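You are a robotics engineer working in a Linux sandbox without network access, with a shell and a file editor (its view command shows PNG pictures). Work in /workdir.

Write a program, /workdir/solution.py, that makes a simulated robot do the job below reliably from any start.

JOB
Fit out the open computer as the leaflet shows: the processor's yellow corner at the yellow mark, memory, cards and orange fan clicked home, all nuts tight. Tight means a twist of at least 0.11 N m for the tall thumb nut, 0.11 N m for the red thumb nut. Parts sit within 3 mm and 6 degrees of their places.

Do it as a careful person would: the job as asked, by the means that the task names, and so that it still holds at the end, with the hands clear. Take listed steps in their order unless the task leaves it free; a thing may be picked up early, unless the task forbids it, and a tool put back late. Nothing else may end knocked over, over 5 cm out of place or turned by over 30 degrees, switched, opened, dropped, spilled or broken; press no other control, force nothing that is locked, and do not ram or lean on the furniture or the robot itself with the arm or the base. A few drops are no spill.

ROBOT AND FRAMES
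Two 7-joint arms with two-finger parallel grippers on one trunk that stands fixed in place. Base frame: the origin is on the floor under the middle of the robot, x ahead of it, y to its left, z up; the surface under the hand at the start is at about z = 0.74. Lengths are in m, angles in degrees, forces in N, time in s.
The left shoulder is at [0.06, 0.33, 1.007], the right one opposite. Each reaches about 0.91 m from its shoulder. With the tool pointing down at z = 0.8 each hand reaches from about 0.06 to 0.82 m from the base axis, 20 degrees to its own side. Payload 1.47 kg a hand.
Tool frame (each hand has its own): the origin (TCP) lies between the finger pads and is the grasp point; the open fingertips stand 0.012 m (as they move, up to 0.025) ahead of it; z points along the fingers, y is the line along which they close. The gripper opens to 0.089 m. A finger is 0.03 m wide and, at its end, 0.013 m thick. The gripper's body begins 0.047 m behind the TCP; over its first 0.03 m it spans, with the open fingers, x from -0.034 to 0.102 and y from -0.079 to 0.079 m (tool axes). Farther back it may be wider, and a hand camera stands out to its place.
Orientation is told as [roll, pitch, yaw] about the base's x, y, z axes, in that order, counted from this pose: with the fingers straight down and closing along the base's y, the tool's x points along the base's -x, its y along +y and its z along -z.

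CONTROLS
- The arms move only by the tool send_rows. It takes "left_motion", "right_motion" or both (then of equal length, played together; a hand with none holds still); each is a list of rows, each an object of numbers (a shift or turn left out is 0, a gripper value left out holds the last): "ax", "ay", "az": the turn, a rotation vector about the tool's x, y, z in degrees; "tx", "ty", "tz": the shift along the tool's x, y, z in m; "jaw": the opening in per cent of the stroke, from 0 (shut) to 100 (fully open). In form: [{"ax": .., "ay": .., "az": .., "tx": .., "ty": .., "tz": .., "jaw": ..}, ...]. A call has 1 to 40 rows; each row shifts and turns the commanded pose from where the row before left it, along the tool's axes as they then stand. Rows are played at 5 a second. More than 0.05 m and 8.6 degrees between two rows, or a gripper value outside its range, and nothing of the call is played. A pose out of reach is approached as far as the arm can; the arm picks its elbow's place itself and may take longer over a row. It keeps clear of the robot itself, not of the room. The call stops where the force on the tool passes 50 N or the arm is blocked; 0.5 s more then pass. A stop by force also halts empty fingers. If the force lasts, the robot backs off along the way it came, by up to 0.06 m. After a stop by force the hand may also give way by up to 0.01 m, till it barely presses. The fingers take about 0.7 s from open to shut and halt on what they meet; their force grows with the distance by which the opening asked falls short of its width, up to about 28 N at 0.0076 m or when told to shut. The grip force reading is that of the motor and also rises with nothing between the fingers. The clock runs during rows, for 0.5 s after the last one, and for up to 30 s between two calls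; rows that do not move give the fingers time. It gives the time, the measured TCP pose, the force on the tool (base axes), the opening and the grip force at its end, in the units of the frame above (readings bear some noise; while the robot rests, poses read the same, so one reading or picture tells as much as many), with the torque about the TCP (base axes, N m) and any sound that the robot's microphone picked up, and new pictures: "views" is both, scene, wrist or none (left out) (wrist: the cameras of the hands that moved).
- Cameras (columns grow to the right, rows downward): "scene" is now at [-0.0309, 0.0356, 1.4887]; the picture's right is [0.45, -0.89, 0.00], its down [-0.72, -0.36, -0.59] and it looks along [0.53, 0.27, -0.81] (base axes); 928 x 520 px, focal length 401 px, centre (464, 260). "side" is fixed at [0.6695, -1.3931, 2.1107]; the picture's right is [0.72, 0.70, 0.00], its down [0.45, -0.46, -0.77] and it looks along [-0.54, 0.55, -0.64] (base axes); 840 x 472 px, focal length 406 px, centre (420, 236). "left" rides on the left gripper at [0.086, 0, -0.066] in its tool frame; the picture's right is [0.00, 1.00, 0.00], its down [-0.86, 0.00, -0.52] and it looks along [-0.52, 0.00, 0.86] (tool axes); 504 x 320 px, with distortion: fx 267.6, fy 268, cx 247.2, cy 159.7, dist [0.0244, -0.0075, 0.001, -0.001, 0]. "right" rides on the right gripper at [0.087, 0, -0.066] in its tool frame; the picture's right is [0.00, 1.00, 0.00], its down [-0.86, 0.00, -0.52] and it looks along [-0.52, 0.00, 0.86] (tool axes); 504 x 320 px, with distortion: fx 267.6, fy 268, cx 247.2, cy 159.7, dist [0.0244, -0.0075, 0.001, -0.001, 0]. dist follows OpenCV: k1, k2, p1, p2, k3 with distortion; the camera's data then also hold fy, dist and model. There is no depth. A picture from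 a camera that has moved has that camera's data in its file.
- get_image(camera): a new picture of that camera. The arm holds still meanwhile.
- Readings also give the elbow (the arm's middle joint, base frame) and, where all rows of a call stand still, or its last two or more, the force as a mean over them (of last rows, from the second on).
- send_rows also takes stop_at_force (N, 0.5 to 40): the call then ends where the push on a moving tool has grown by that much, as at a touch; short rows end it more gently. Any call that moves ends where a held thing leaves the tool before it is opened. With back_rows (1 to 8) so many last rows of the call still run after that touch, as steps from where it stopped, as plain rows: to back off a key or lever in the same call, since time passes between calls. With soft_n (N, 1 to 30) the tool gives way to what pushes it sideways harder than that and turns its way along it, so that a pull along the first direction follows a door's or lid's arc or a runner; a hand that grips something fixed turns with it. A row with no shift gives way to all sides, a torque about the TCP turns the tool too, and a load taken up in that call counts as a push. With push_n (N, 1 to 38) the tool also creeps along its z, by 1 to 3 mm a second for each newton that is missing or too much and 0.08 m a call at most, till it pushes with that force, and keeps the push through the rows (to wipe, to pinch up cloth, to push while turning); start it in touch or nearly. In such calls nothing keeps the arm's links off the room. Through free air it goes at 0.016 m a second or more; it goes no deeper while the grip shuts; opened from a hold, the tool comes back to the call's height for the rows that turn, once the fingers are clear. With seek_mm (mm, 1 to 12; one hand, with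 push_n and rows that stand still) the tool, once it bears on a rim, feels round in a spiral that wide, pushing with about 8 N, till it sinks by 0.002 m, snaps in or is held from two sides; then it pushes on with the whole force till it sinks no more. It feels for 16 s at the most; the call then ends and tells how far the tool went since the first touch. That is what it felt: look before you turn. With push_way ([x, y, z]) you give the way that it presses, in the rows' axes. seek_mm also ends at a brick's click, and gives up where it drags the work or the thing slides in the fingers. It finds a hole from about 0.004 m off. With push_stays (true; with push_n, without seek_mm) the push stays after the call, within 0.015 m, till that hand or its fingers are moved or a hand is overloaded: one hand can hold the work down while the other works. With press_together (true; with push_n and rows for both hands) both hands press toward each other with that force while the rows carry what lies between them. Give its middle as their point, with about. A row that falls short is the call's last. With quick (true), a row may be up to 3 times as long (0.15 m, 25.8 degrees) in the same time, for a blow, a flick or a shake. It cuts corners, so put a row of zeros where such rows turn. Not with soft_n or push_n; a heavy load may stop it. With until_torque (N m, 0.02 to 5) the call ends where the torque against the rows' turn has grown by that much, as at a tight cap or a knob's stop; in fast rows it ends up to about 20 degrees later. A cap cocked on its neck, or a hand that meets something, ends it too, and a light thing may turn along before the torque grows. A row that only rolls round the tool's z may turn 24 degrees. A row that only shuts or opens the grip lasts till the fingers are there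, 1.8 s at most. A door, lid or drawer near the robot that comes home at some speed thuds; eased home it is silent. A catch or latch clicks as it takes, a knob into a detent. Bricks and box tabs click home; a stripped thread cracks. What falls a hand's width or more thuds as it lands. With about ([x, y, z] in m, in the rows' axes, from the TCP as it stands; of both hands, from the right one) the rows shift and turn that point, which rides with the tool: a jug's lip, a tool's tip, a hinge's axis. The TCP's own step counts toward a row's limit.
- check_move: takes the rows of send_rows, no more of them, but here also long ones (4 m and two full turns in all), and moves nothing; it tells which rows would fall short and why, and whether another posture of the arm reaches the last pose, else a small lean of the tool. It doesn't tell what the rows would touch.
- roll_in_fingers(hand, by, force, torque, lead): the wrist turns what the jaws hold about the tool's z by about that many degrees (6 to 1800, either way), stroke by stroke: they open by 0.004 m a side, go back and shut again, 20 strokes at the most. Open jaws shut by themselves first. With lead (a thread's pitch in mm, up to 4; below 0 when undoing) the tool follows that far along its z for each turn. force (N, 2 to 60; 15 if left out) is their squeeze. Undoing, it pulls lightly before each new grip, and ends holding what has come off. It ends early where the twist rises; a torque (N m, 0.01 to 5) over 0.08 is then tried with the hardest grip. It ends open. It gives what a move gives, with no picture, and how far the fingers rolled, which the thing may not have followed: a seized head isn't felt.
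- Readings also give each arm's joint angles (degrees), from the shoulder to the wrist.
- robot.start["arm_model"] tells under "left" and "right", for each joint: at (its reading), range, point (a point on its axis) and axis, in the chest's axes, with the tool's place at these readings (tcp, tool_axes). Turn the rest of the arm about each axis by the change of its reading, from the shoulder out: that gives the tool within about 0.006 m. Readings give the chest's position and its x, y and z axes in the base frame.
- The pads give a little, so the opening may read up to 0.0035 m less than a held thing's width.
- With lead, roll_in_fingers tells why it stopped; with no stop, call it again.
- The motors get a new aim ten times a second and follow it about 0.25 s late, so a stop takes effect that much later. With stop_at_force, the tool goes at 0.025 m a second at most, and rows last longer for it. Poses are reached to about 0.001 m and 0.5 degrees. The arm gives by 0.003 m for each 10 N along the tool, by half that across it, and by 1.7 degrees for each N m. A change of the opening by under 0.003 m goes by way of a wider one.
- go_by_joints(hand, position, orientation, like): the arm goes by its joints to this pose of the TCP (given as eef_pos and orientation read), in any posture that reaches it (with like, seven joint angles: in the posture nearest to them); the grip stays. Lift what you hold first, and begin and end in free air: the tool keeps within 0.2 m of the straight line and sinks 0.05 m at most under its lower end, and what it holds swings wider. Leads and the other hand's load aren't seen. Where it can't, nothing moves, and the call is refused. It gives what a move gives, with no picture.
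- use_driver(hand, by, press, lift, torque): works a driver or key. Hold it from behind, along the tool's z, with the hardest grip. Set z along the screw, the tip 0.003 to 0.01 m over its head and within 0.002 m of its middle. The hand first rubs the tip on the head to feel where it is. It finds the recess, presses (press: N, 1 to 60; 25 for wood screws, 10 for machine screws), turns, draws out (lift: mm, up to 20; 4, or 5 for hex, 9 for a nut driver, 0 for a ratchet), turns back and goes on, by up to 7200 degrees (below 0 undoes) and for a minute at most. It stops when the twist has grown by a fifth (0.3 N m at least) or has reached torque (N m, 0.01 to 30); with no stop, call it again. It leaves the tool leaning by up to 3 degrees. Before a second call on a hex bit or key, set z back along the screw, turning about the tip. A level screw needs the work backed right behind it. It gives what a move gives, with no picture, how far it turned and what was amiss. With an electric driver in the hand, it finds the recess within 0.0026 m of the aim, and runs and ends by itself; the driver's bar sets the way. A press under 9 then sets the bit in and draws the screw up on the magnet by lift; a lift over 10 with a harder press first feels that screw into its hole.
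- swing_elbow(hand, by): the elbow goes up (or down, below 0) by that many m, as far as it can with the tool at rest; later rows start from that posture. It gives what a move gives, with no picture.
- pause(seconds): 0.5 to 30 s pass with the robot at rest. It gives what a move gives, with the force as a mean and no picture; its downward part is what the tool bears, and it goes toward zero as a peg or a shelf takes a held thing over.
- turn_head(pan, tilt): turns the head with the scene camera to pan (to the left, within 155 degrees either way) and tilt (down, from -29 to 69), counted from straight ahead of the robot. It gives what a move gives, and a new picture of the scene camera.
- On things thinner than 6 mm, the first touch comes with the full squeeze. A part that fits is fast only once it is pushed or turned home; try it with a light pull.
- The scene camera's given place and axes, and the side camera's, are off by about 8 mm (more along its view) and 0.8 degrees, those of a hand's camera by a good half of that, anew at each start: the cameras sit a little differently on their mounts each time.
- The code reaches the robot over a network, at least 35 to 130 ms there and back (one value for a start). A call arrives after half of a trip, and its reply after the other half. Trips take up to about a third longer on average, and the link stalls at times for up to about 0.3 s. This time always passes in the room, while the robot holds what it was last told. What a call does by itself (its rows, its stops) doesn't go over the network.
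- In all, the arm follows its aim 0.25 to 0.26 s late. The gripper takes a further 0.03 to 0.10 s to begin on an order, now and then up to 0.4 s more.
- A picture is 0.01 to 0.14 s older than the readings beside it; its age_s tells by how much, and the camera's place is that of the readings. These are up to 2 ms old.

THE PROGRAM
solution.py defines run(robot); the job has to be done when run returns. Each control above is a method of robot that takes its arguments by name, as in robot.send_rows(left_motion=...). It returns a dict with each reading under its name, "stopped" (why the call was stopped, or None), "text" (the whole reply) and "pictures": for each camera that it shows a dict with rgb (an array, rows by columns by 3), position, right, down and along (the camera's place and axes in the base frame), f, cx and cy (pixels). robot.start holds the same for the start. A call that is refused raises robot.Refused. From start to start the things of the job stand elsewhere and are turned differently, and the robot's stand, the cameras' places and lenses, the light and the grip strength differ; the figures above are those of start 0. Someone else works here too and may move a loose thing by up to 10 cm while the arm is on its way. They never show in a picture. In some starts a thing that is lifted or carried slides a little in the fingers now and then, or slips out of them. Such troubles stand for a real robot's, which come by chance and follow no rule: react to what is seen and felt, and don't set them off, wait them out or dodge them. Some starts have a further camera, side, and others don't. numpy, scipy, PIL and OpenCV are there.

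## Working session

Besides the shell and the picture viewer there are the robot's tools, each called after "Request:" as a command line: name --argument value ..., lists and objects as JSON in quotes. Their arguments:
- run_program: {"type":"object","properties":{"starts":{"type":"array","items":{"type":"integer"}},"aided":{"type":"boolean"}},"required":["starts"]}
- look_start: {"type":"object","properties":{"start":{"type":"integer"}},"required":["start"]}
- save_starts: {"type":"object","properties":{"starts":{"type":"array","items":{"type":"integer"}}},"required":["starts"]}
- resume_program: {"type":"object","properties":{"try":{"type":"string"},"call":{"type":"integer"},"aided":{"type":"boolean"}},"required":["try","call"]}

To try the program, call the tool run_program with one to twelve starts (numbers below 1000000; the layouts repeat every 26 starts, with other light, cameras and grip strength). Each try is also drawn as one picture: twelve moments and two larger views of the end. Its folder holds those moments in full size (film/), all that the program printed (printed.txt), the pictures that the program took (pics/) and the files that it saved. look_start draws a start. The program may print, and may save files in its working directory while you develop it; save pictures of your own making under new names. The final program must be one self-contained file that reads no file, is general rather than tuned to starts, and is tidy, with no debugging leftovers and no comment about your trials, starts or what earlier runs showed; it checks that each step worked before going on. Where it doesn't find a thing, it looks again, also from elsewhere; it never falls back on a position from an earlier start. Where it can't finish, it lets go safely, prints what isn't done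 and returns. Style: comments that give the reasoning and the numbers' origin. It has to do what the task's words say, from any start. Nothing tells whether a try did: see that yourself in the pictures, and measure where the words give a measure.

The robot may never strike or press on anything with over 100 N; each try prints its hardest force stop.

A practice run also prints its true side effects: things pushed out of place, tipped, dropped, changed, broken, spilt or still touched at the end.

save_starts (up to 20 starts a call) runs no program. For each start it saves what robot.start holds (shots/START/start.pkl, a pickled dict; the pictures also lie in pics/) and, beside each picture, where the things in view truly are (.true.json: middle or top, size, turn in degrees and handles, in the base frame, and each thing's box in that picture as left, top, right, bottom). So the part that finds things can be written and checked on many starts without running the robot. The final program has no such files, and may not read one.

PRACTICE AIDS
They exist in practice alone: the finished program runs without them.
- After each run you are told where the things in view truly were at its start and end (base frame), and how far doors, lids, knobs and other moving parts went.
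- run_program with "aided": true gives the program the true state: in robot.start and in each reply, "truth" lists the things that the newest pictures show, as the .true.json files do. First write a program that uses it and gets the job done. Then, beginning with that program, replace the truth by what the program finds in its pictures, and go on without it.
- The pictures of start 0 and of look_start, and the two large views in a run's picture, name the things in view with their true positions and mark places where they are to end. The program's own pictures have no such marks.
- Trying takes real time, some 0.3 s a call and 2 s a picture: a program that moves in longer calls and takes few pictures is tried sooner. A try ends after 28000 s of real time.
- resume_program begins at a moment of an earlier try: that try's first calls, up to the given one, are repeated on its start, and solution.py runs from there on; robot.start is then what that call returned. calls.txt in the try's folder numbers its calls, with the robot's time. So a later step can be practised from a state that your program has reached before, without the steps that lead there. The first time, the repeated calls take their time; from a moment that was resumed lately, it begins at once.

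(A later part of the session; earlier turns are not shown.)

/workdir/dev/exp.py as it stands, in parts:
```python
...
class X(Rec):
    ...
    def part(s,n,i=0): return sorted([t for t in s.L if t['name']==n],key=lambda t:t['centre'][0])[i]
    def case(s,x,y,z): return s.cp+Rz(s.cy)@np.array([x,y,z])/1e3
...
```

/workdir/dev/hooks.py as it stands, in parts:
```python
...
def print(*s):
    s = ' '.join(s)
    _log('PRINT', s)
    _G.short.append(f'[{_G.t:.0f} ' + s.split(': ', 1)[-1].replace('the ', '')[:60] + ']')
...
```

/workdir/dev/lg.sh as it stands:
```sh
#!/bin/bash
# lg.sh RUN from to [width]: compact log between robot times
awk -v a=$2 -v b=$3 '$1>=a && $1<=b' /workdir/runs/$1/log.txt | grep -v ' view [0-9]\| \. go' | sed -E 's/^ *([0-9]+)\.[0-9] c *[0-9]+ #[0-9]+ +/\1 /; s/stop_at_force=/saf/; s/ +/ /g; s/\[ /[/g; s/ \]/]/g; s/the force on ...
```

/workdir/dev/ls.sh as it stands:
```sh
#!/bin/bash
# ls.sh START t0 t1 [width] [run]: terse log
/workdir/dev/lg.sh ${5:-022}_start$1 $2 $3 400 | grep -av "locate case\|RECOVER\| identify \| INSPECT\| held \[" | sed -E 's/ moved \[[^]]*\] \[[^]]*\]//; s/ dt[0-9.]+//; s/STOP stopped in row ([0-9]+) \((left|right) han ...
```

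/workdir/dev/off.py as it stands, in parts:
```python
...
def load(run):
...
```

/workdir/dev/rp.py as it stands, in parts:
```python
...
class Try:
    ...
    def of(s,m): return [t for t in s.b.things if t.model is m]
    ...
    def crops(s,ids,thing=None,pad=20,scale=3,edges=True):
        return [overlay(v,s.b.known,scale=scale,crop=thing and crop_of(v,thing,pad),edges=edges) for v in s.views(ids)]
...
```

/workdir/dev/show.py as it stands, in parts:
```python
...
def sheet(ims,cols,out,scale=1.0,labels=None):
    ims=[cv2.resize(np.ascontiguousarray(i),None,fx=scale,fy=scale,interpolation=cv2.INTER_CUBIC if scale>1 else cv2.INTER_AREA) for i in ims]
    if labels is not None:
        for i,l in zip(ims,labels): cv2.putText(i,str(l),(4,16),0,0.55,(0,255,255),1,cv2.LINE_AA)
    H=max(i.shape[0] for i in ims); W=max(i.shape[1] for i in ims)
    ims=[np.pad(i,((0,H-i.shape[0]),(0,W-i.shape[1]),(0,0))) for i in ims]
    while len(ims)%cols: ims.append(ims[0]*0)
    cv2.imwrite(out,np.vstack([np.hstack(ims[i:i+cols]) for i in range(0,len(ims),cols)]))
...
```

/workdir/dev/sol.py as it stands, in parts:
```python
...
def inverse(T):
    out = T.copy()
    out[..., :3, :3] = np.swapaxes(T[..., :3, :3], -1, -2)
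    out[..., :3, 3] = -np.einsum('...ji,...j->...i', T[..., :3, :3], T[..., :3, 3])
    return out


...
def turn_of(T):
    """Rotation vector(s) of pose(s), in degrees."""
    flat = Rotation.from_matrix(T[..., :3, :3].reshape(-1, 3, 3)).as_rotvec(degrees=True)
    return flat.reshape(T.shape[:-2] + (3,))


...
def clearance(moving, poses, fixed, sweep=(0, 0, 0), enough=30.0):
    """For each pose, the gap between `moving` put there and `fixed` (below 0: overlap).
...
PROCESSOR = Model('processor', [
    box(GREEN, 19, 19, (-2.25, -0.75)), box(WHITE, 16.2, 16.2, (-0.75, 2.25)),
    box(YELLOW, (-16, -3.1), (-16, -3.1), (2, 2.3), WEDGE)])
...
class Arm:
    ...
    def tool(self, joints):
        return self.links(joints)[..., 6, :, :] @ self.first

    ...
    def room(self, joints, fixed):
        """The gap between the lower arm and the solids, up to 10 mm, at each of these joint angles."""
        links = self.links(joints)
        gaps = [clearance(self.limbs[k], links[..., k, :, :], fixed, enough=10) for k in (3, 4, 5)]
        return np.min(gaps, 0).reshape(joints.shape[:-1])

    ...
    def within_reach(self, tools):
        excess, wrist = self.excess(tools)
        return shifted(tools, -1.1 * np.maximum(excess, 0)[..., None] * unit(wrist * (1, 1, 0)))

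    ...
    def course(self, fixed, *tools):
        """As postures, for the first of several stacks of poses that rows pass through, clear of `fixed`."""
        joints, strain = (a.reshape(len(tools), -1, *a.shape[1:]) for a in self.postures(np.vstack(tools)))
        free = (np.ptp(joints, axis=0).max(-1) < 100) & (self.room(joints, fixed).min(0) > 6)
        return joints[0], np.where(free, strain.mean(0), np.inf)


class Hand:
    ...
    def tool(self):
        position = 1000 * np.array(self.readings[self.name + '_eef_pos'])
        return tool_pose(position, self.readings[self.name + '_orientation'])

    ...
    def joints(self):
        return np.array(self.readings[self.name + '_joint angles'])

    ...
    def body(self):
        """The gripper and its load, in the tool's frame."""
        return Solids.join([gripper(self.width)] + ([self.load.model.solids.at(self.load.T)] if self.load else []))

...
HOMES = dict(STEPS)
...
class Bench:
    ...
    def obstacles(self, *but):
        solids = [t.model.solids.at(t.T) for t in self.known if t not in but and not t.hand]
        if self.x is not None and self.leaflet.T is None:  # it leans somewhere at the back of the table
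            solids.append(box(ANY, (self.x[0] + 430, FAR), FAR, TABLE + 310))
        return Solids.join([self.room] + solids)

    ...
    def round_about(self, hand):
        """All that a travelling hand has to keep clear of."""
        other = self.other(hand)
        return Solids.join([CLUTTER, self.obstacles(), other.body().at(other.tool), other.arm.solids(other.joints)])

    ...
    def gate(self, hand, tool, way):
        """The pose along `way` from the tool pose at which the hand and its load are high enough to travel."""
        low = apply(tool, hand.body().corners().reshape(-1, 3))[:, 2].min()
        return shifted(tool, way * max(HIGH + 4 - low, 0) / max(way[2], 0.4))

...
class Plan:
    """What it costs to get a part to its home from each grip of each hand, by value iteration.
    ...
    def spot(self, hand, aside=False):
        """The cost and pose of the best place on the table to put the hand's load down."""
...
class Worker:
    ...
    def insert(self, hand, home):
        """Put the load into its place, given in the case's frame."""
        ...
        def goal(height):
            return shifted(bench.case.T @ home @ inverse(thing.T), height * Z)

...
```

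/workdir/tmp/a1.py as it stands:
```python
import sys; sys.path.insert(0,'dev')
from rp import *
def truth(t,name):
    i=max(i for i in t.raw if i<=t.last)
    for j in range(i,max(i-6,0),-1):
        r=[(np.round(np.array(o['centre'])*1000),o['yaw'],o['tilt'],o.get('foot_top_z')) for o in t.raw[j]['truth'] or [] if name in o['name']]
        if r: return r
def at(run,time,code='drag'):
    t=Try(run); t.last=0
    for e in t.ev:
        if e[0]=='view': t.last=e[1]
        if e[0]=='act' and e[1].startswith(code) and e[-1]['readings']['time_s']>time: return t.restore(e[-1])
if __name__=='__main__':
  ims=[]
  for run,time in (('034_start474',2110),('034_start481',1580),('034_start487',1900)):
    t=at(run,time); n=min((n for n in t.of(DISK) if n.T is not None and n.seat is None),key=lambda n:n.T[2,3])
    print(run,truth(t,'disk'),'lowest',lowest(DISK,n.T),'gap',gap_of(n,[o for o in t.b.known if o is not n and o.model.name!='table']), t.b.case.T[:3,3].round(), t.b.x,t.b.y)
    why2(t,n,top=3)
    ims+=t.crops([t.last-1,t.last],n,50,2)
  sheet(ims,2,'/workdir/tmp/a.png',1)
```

```bash
cd /workdir; tail -1 runs/036_start521/printed.txt | cut -c560-1200; tail -1 runs/036_start522/printed.txt | cut -c780-1500; echo; dev/ls.sh 515 130 262 170 036 | grep -av "search\|view" | head -48; grep -a "refus" runs/036_start515/log.txt | head -3 | cut -c1-300
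```

```text
eat:L0 [501 heat sink is not where it was] heat:L0 i0 tall:L0 i0 s tall:L0 i0 s s s oran:L0 i0 memo:L15 i15 memo:L15 i15 netw:L11 [1503 fingers did not shut on network card as they should] netw:L13 >R50 i45 grap:L0 [1763 fingers met something before they were round graphics card] grap:L30 [1796 fingers met something before they were round graphics card] grap:L0 >R
rd met something above its place] held? i1 [1588 graphics card met something above its place] held? i1 case:L0 i0 case:L0 [1689 case fan slipped o

141 ===== processor
159 measure processor [30, 31, 32] met 70 67 19 22 70 67 85 85 85 of 220 at [653 -168 742] yaw 137 tilt 0
159 inspected processor True at [653 -168 742] yaw 137 tilt 0
159 PROC:R45
159 grip [0 1 0 0 0 0 6 0 26] 38.0
162 r 1 [44] -> [638 -145 926] [0 14 120] F [0 0 0] w43 
163 locate processor [33] met 72 84 85 83 of 292 at [653 -168 742] yaw 137 tilt 0
170 r 13 [0 0 129] saf4 -> [625 -143 800] [0 45 136] F [0 0 0] w43 
170 locate processor [33, 34] met 92 85 85 82 of 367 at [653 -168 742] yaw 136 tilt 0
174 r 20 [0 0 49] saf4 -> [645 -160 777] [0 45 135] F [0 0 2] w43 row16 touch
174 PRINT processor: the fingers met something before they were round the processor
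181 r 17 [0 0 -163] saf16 -> [560 -80 891] [0 45 136] F [0 0 0] w43 
190 measure processor [35, 36, 37] met 71 75 23 20 71 75 75 75 75 of 121 at [654 -169 742] yaw 136 tilt 0
190 inspected processor True at [654 -169 742] yaw 136 tilt 0
190 PROC:L45
190 grip [0 1 0 0 0 0 6 0 26] 38.0
192 l 1 [44] -> [349 550 1120] [0 0 89] F [0 1 0] w43 
201 locate processor [38] met 85 79 79 79 of 169 at [654 -169 742] yaw 137 tilt 0
207 l 13 [0 0 129] saf4 -> [624 -143 798] [0 44 136] F [0 0 0] w43 
207 locate processor [38, 39] met 95 85 85 84 of 264 at [654 -169 742] yaw 136 tilt 0
212 l 20 [0 0 48] saf4 -> [644 -162 774] [0 44 136] F [0 0 0] w43 row17 touch
212 PRINT processor: the fingers met something before they were round the processor
219 l 17 [0 0 -165] saf16 -> [559 -81 891] [0 45 136] F [1 0 0] w43 
233 measure processor [40, 41, 42] met 55 59 45 36 50 49 67 71 64 of 86 at [654 -169 742] yaw 136 tilt 0
233 inspected processor True at [654 -169 742] yaw 136 tilt 0
233 PROC:R45
233 grip [0 1 0 0 0 0 6 0 26] 38.0
235 r 1 [44] -> [584 -169 918] [0 -15 0] F [0 0 0] w43 
242 locate processor [43] met 81 68 69 76 of 218 at [654 -168 742] yaw 137 tilt 3
248 r 14 [5 4 130] saf4 -> [628 -146 802] [-3 42 134] F [0 0 0] w43 
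248 locate processor [43, 44] met 92 71 71 71 of 312 at [655 -169 742] yaw 136 tilt 0
249 r 1 [-2 -2 0] saf4 -> [628 -142 801] [0 44 136] F [0 0 0] w43 
254 r 20 [0 0 49] saf4 -> [653 -163 767] [0 44 136] F [0 1 1] w43 
255 r 1 [0] -> [652 -166 767] [0 44 136] F [0 0 3] w37 
260 r 13 [89 0 -89] saf16 -> [653 -166 893] [0 44 136] F [0 0 -1] w37 
260 V45
260 PRINT processor: there is no free way for the arm
260 V45
260 PRINT processor: there is no free way for the arm
260 V45
260 PRINT processor: there is no free way for the arm
260 V45
260 PRINT processor: there is no free way for the arm
260 V45
260 PRINT processor: there is no free way for the arm
260 V45
260 PRINT processor: there is no free way for the arm
260 V45
```

```bash
cd /workdir && dev/ls.sh 516 150 400 150 036 | grep -av "search\|view" | grep -av "saf16" | head -50
```

```text
185 measure processor [30, 31, 32] met 87 87 76 77 87 87 92 93 91 of 190 at [663 -61 742] yaw -44 tilt 0
185 inspected processor True at [663 -61 742] yaw -44 tilt 0
185 PROC:R0
185 grip [1 0 0 0 0 -1 0 0 23] 38.0
187 r 1 [54] -> [299 -349 1150] [0 0 89] F [0 0 0] w54 
196 locate processor [33] met 87 90 92 90 of 234 at [663 -61 742] yaw -43 tilt 0
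200 r 8 [0 0 75] saf4 -> [662 -61 811] [0 0 -133] F [0 0 0] w54 
200 locate processor [33, 34] met 79 90 90 87 of 308 at [662 -61 742] yaw -43 tilt 0
205 r 21 [0 0 52] saf4 -> [663 -61 761] [0 0 -133] F [1 0 0] w54 row21 touch
207 r 7 [0] push_n=3 -> [664 -60 766] [0 0 -133] F [0 0 2] w32 
213 V0
219 PRINT processor: the processor slipped out of the fingers
233 inspected processor False at [578 -107 742] yaw 160 tilt 180
255 measure processor [39, 40, 41] met 90 89 90 89 45 50 94 94 94 of 117 at [577 -107 742] yaw -20 tilt 180
255 inspected processor True at [577 -107 742] yaw -20 tilt 180
255 PROC:R0
255 grip [0 1 0 0 0 1 0 0 -23] 38.0
258 r 1 [54] -> [507 -105 921] [0 -14 0] F [0 -1 0] w53 
262 locate processor [42] met 78 94 94 94 of 144 at [577 -107 742] yaw -20 tilt 180
266 r 8 [0 0 75] saf4 -> [577 -107 809] [0 0 160] F [0 0 0] w53 
266 locate processor [42, 43] met 84 94 95 94 of 171 at [578 -107 742] yaw -20 tilt 180
271 r 21 [0 0 52] saf4 -> [576 -107 762] [0 0 160] F [0 0 1] w53 row21 touch
274 r 7 [0] push_n=3 -> [579 -107 764] [0 0 160] F [1 0 2] w37 
289 >L90
289 grip [1 0 0 0 0 -1 0 0 23] 38.0
290 l 1 [47] -> [348 550 1119] [0 0 89] F [0 0 0] w47 
299 l 10 [0 0 94] saf4 -> [440 87 989] [-92 -82 2] F [0 0 0] w47 
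301 l 2 [0 -10 -2] saf4 -> [429 90 990] [-80 -82 0] F [0 0 0] w47 
305 l 18 [0 0 45] saf4 -> [437 47 991] [-80 -82 0] F [0 0 0] w47 
306 l 1 [0] -> [438 46 991] [-80 -82 0] F [0 1 1] w0 
308 l 1 [47] -> [437 46 990] [-80 -82 0] F [0 0 0] w46 
308 PRINT processor: the fingers did not shut on the processor as they should
314 HELD?
344 >L86
344 grip [1 0 0 0 0 -1 0 0 23] 38.0
345 l 1 [47] -> [349 550 1120] [0 0 90] F [0 0 0] w47 
357 l 10 [0 0 94] saf4 -> [443 88 994] [-85 31 0] F [0 0 0] w46 
358 l 1 [0 4 -1] saf4 -> [440 90 990] [-88 31 0] F [0 0 0] w46 
363 l 19 [0 0 45] saf4 -> [439 43 989] [-88 31 0] F [0 0 0] w46 
364 l 1 [0] -> [439 43 989] [-88 31 0] F [0 0 0] w0 
365 l 1 [46] -> [440 42 989] [-88 31 0] F [0 0 0] w46 
365 PRINT processor: the fingers did not shut on the processor as they should
371 HELD?
388 V4
```

```bash
cd /workdir && cat > tmp/c1.py <<'E'
import sys; sys.path.insert(0,'dev'); sys.path.insert(0,'tmp')
from a1 import *
ims=[]
for run,time in (('036_start515',130),('036_start516',240),('036_start523',280),('036_start521',130),('036_start522',320)):
    t=at(run,time,'proc'); n=t.of(PROCESSOR)[0]
    print(run,t.last,n.T[:3,3].round(1),'up',n.T[:3,2].round(2),'case',(inverse(t.b.case.T)@n.T)[:3,3].round(), 'table',t.b.x.round(),t.b.y.round())
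    ims+=[cv2.resize(c,(400,400)) for c in t.crops([t.last-1,t.last,t.last+1,t.last+2],n,45,3)]
sheet(ims,4,'/workdir/tmp/a.png',1)
E
python3 tmp/c1.py
```

```text
036_start515 32 [ 653.6 -168.9  742.2] up [ 0. -0.  1.] case [404. 194.   2.] table [298. 890.] [-162.  758.]
036_start516 41 [ 577.8 -107.8  742.3] up [ 0.  0. -1.] case [348. 152.   2.] table [242. 834.] [-162.  758.]
036_start523 50 [474.4 171.7 747.7] up [-0. -0. -1.] case [ 77. -10.   8.] table [290. 890.] [-162.  758.]
036_start521 31 [677.2 -11.1 747.5] up [-0.32  0.01  0.95] case [305. 162.   7.] table [346. 938.] [-114.  806.]
036_start522 65 [590.6 359.1 758.6] up [-0.  0.  1.] case [-81.  21.  19.] table [394. 986.] [-106.  814.]
```

View /workdir/tmp/a.png

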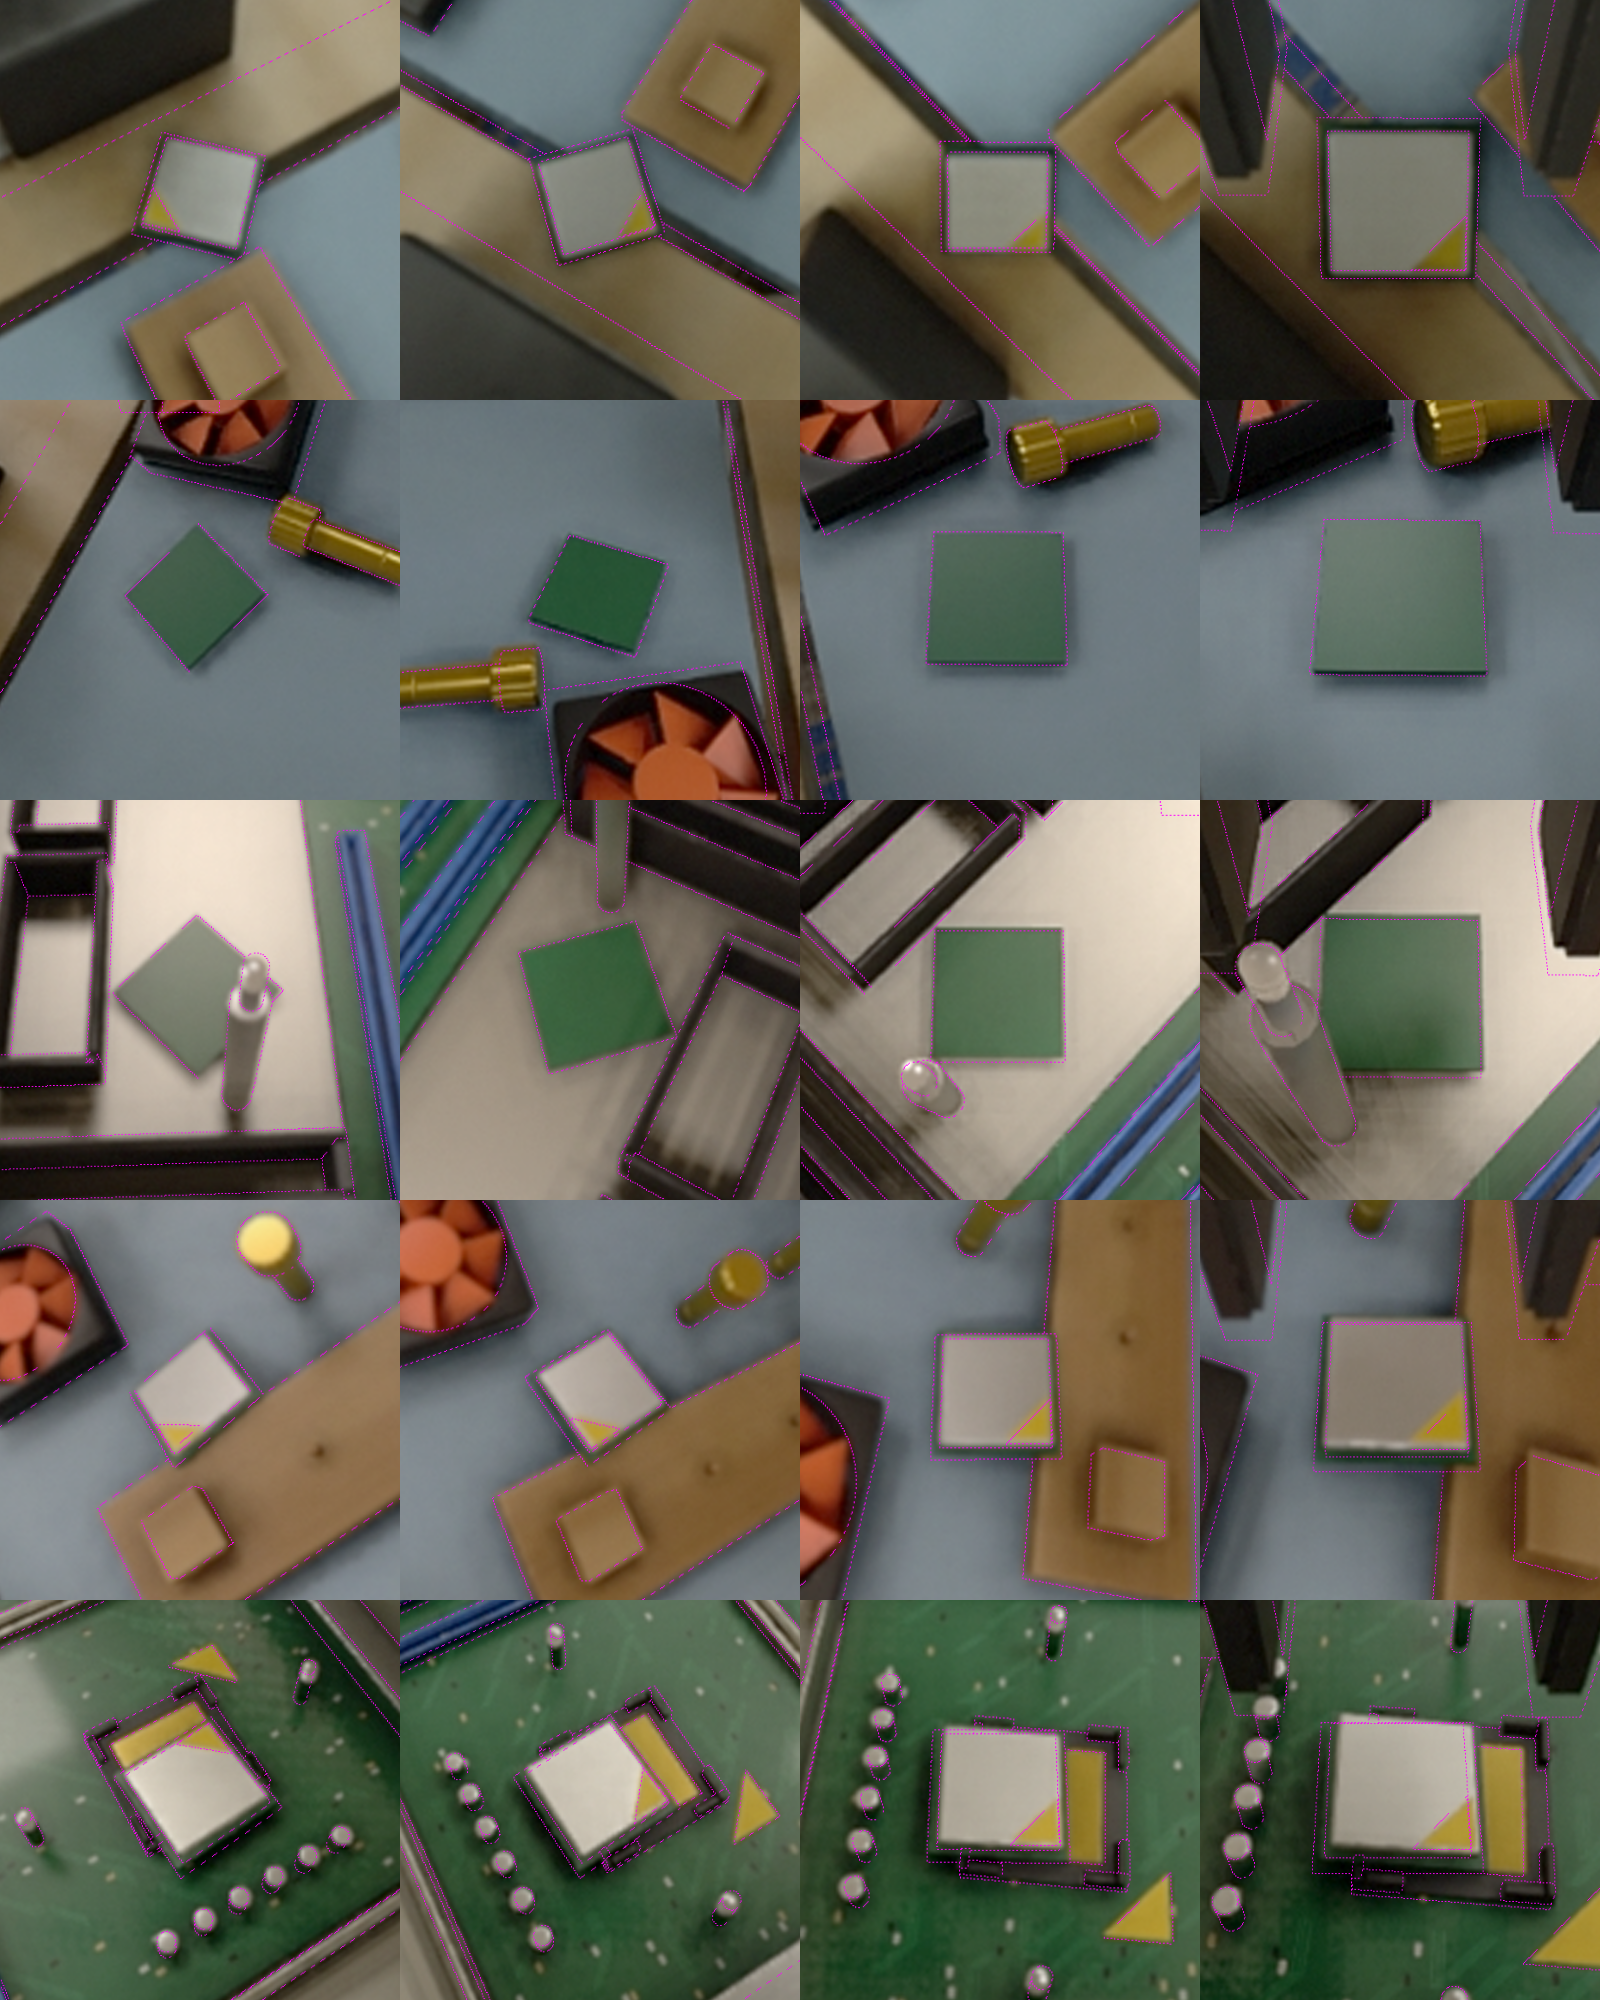

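```bash
cd /workdir && cat > tmp/c2.py <<'E'
import sys; sys.path.insert(0,'dev'); sys.path.insert(0,'tmp')
from a1 import *
t=at('036_start515',255,'v'); b=t.b; h=b.right; fixed=b.round_about(h)
print('joints',h.joints,'limits',h.arm.limits.round(), 'left',b.left.tool[:3,3].round())
print('gap now',clearance(h.body(),h.tool,fixed,enough=10),h.arm.room(h.joints[None],fixed))
p=Plan(b,PROCESSOR,HOMES[PROCESSOR]); c,part=p.spot(h); goal=part@inverse(h.load.T); gate=b.gate(h,goal,Z); print(c,gate[:3,3].round())
ends,strain=(a[0] for a in h.arm.course(b.obstacles(),h.arm.within_reach(gate)[None],goal[None])); print(ends.round(),strain)
for end in ends[np.isfinite(strain)]:
    j=h.joints+np.linspace(0,1,12)[:,None]*(end-h.joints); T=h.arm.tool(j)
    print(T[:,2,3].round(),clearance(h.body(),T,fixed,enough=10).round(),h.arm.room(j,fixed).round())
ims=[]
for time in (285,340,480,535):
    t=at('036_start516',time,'>'); n=t.of(PROCESSOR)[0]; print(time,'held',n.T[:3,3].round(1),turn_of(n.T).round())
    ims+=[cv2.resize(c,(440,440)) for c in t.crops([t.last,t.last+1,t.last+2,t.last+3],n,50,3)]
sheet(ims,4,'/workdir/tmp/a.png',1)
E
python3 tmp/c2.py; grep -a "locate.*held" runs/036_start516/log.txt | head -12 | cut -c1-200
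```

```text
joints [ 31.7  25.3  -5.6 105.3 -57.5  48.8 110.1] limits [[-175. -116. -175.   -3. -175.  -95. -175.]
 [ 175.  118.  175.  181.  175.  178.  175.]] left [ 351.  549. 1120.]
gap now [10.] [10.]
15.178721165578565 [477. -87. 892.]
[[  22.   43.    0.   71.   16.  108. -159.]
 [   6.   45.   25.   72.    4.  106. -150.]
 [  38.   45.  -25.   70.   28.  112. -168.]] [0.   0.25  inf]
[893. 888. 882. 875. 868. 862. 858. 857. 859. 866. 877. 892.] [ 10.   5.  -5. -14. -19. -21. -20. -27. -29. -22.  -7.  10.] [10. 10. 10. 10. 10. 10. 10. 10. 10. 10. 10. 10.]
[893. 884. 875. 865. 856. 849. 845. 844. 848. 857. 872. 892.] [ 10.   2. -11. -23. -31. -34. -33. -40. -40. -31. -12.  10.] [10. 10. 10. 10. 10. 10. 10. 10. 10. 10. 10. 10.]
285 held [-1.9  0.  22.1] [0. 0. 0.]
340 held [-1.6  0.  25.3] [-0. -9. -0.]
480 held [-0.9  0.  23.6] [-0. -1.  0.]
535 held [-2.9  0.  23.3] [-0. -1.  0.]
 294.5 c 229 #110      locate_held processor held [44] met 5 5 16 15 11 16 8 17 12 of 37 moved [0. 0. 0.] [0. 0. 0.] at [441.2  19.7 990. ] yaw 0 tilt 90
 294.5 c 229 #110      locate processor held [44] met 5 5 16 15 11 16 8 17 12 of 37 moved [0. 0. 0.] [0. 0. 0.] at [441.2  19.7 990. ] yaw 0 tilt 90
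 299.4 c 230 #112      locate_held processor held [44, 45] met 41 41 43 33 33 36 4 37 39 of 98 moved [0.2 0.  3.2] [-0. -9. -0.] at [441.2  22.9 990. ] yaw 9 tilt 89
 299.4 c 230 #112      locate processor held [44, 45] met 41 41 43 33 33 36 4 37 39 of 98 moved [0.2 0.  3.2] [-0. -9. -0.] at [441.2  22.9 990. ] yaw 9 tilt 89
 327.9 c 232 #125      locate_held processor held [46, 47, 48] met 28 29 29 31 10 32 24 31 26 of 75 moved [ 0. -0.  0.] [ 0.   0.1 -0. ] at [438.5 130.2 948.9] yaw 9 tilt 89
 352.1 c 240 #130      locate_held processor held [49] met 35 35 26 23 28 15 5 29 20 of 60 moved [0. 0. 0.] [-0.  0. -0.] at [440.1  20.5 989.7] yaw 171 tilt 86
 352.1 c 240 #130      locate processor held [49] met 35 35 26 23 28 15 5 29 20 of 60 moved [0. 0. 0.] [-0.  0. -0.] at [440.1  20.5 989.7] yaw 171 tilt 86
 357.0 c 241 #132      locate_held processor held [49, 50] met 35 35 42 41 28 12 6 47 30 of 84 moved [0.1 0.  1.6] [-0.   3.4 -0. ] at [440.   21.9 989.5] yaw 178 tilt 89
 357.0 c 241 #132      locate processor held [49, 50] met 35 35 42 41 28 12 6 47 30 of 84 moved [0.1 0.  1.6] [-0.   3.4 -0. ] at [440.   21.9 989.5] yaw 178 tilt 89
 388.2 c 243 #145      locate_held processor held [51, 52, 53] met 16 16 40 19 8 38 27 40 33 of 56 moved [ 1.2 -0.  -5. ] [-0.   1.8  0. ] at [440.1 123.  949.6] yaw -179 tilt 90
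 483.9 c 268 #175      locate_held processor held [59] met 0 0 30 27 27 0 3 40 33 of 43 moved [-1.9  0.   2.5] [-0.   9.1  0. ] at [438.5  22.7 990.3] yaw -10 tilt 87
 483.9 c 268 #175      locate processor held [59] met 0 0 30 27 27 0 3 40 33 of 43 moved [-1.9  0.   2.5] [-0.   9.1  0. ] at [438.5  22.7 990.3] yaw -10 tilt 87
```

View /workdir/tmp/a.png

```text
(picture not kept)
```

```bash
cd /workdir && dev/ls.sh 523 280 762 130 036 | grep -a "touch\|inspected\|PROC\|DRAG\|push_n\| \[0\] ->" | head -60; sed -n '/^CASE = /,/^PROCESSOR/p' src/20_models.py; grep -n "^PROCESSOR" -A4 src/20_models.py; echo; dev/ls.sh 522 1395 1470 130 036 | grep -a "touch\|locate_held" | head
```

```text
291 inspected processor True at [474 171 747] yaw -134 tilt 180
291 PROC:R15
307 r 22 [0 0 53] saf4 -> [474 172 795] [0 15 -133] F [0 0 0] w50 row12 touch
324 inspected processor True at [473 170 748] yaw -134 tilt 180
324 PROC:R15
344 r 22 [0 0 53] saf4 -> [473 172 794] [0 15 -133] F [0 2 0] w43 row13 touch
361 inspected processor True at [474 171 748] yaw -134 tilt 180
361 PROC:R15
379 r 22 [0 0 53] saf4 -> [474 171 793] [0 14 -133] F [0 0 0] w50 row12 touch
395 inspected processor True at [474 171 747] yaw -134 tilt 180
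395 PROC:L15
407 l 22 [0 0 54] saf4 -> [474 172 795] [0 15 -133] F [0 0 2] w49 row12 touch
420 inspected processor True at [474 172 747] yaw -134 tilt 180
420 PROC:R15
435 r 22 [0 0 54] saf4 -> [474 173 793] [0 15 -133] F [0 -1 0] w54 row12 touch
453 inspected processor True at [474 172 747] yaw -134 tilt 180
463 inspected processor True at [475 172 746] yaw -134 tilt 180
463 DRAG
467 l 1 [0] -> [473 176 892] [0 0 30] F [0 0 0] w0 
475 l 14 [0 0 20] saf4 -> [467 164 775] [0 0 44] F [0 0 0] w0 row7 touch
481 l 13 [16 25 0] soft_n=10 push_n=6 -> [440 169 775] [0 0 44] F [2 0 6] w0 
494 inspected processor True at [448 178 747] yaw -134 tilt 180
494 PROC:R0
514 r 22 [0 0 52] saf4 -> [448 178 777] [0 0 -43] F [0 0 1] w44 row19 touch
532 inspected processor True at [448 178 747] yaw -134 tilt 180
532 PROC:R0
551 r 22 [0 0 52] saf4 -> [450 178 776] [0 0 -134] F [0 0 1] w44 row19 touch
567 inspected processor True at [448 178 747] yaw -134 tilt 180
567 PROC:R0
587 r 22 [0 0 52] saf4 -> [448 179 775] [0 0 -44] F [0 0 1] w44 row18 touch
589 r 7 [0] push_n=3 -> [449 178 776] [0 0 -44] F [1 0 2] w0 
619 inspected processor False at [438 168 747] yaw 137 tilt 180
633 inspected processor True at [438 168 748] yaw 137 tilt 180
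633 PROC:R15
649 r 22 [0 0 53] saf4 -> [440 169 794] [0 15 -43] F [0 0 0] w44 row11 touch
669 inspected processor True at [437 168 747] yaw 137 tilt 180
669 PROC:R15
685 r 22 [0 0 52] saf4 -> [438 171 795] [0 15 -133] F [1 0 0] w44 row11 touch
702 inspected processor True at [438 168 748] yaw 137 tilt 177
702 DRAG
706 l 1 [0] -> [440 166 892] [0 0 -120] F [0 0 0] w0 
714 l 14 [0 0 20] saf4 -> [437 169 776] [0 0 -120] F [0 0 0] w0 row7 touch
720 l 13 [-1 -30 0] soft_n=10 push_n=6 -> [413 180 776] [0 0 -120] F [1 0 7] w0 
733 inspected processor True at [413 180 747] yaw 137 tilt 180
733 PROC:R15
751 r 22 [0 0 53] saf4 -> [411 184 778] [0 14 -43] F [0 0 1] w46 row20 touch
753 r 7 [0] push_n=3 -> [411 184 778] [0 14 -43] F [0 0 2] w0 
CASE = Model('case', [
    box(METAL, (-165.5, 153), 135, (0, 7)),
    box(GREEN, (-162.5, 36.2), (-126, 76.2), (7, 11.7)),
    *(box(METAL, (-165.5, 153), (133.3 * s, 135.2 * s), (7, 25.2)) for s in (-1, 1)),
    box(METAL, (-165.5, -163.8), 135.2, (7, 93.6)),
    box(BLACK, (153, 165), 134.5, (0, 93.6)),
    Solids.join([
        box(BLACK, 22.4, 22.4, (12, 14)), box(GOLD, 16.35, 16.35, (14, 14.2)),
        *(box(BLACK, (11, 22.2), (20, 22.2), (12, 19)).at(spin(Z, a)) for a in (0, 90, 180, 270)),
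        *(box(BLACK, (20, 22.2), (11, 22.2), (12, 19)).at(spin(Z, a)) for a in (0, 90, 180, 270)),
        *(rod(paint, 2.3, x, 0, z) for x in (-50, 50) for paint, z in ((GREEN, (12, 31)), (METAL, (31, 33))))
    ]).at(pose((*SOCKET, 0))),
    box(YELLOW, (-115.5, -97.3), (-26.8, -8.7), (11.7, 12.2), WEDGE),
    *(rod(paint, 2.6, -111 + 12 * k, 55.8, z) for k in range(6) for paint, z in ((GREEN, (12, 20)), (METAL, (20, 21)))),
    *(fitting(BLUE, (x - 4.55, x + 4.55), (-62.6, 77.7), 18.5) for x in (-1.7, 22.3)),
    fitting(WHITE, (-126.7, -35.2), (-73.2, -64.2), 18.4),
    fitting(WHITE, (-126.7, -97.3), (-117.3, -108.3), 18.4),
    fitting(DARK, (-20.2, 14), (-115.5, -86.4), 17.8),
    fitting(METAL, (-163.8, -152.2), (-41.3, 60.5), 29.5),
    *(tray(BLACK, (40.7, 148), (y - 8.4, y + 8.4), (7, 32), 2.6) for y in (45.7, 69.7, 93.7)),
    *(box(BLACK, (43, 146), (y - 6, y + 6), (7, 7.1)) for y in (45.7, 69.7, 93.7)),
    *(tray(BLACK, (105.3, 137.4), (y - 33.7, y + 33.7), (7, 27.2), 2.8) for y in (-16.4, -92.9)),
    *(rod(METAL, radius, 66.3, y, z) for y in (21.5, 117.9) for radius, z in ((4.4, (7, 77)), (2.5, (77, 93)))),
    tray(METAL, (-160, -1.7), (77.8, 126), (7, 24), 3)], points=700, loose=False)

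PROCESSOR = Model('processor', [
129:PROCESSOR = Model('processor', [
130-    box(GREEN, 19, 19, (-2.25, -0.75)), box(WHITE, 16.2, 16.2, (-0.75, 2.25)),
131-    box(YELLOW, (-16, -3.1), (-16, -3.1), (2, 2.3), WEDGE)])
132-SINK = Model('heat sink', [
133-    box(METAL, 27, 27, (-11, 17.6)), box(METAL, 60, 9, (-12.5, -10.5)), box(ORANGE, 18, 18, (-17.5, -12.5)),

1407 l 9 [1 0 86] saf4 -> [493 362 867] [0 0 -89] F [0 0 -2] w14 row7 touch
1436 l 9 [0 0 86] saf4 -> [494 362 867] [0 0 -89] F [-1 0 -1] w14 row7 touch
1466 l 9 [0 0 86] saf4 -> [494 363 867] [0 0 -89] F [1 -1 0] w14 row7 touch
```

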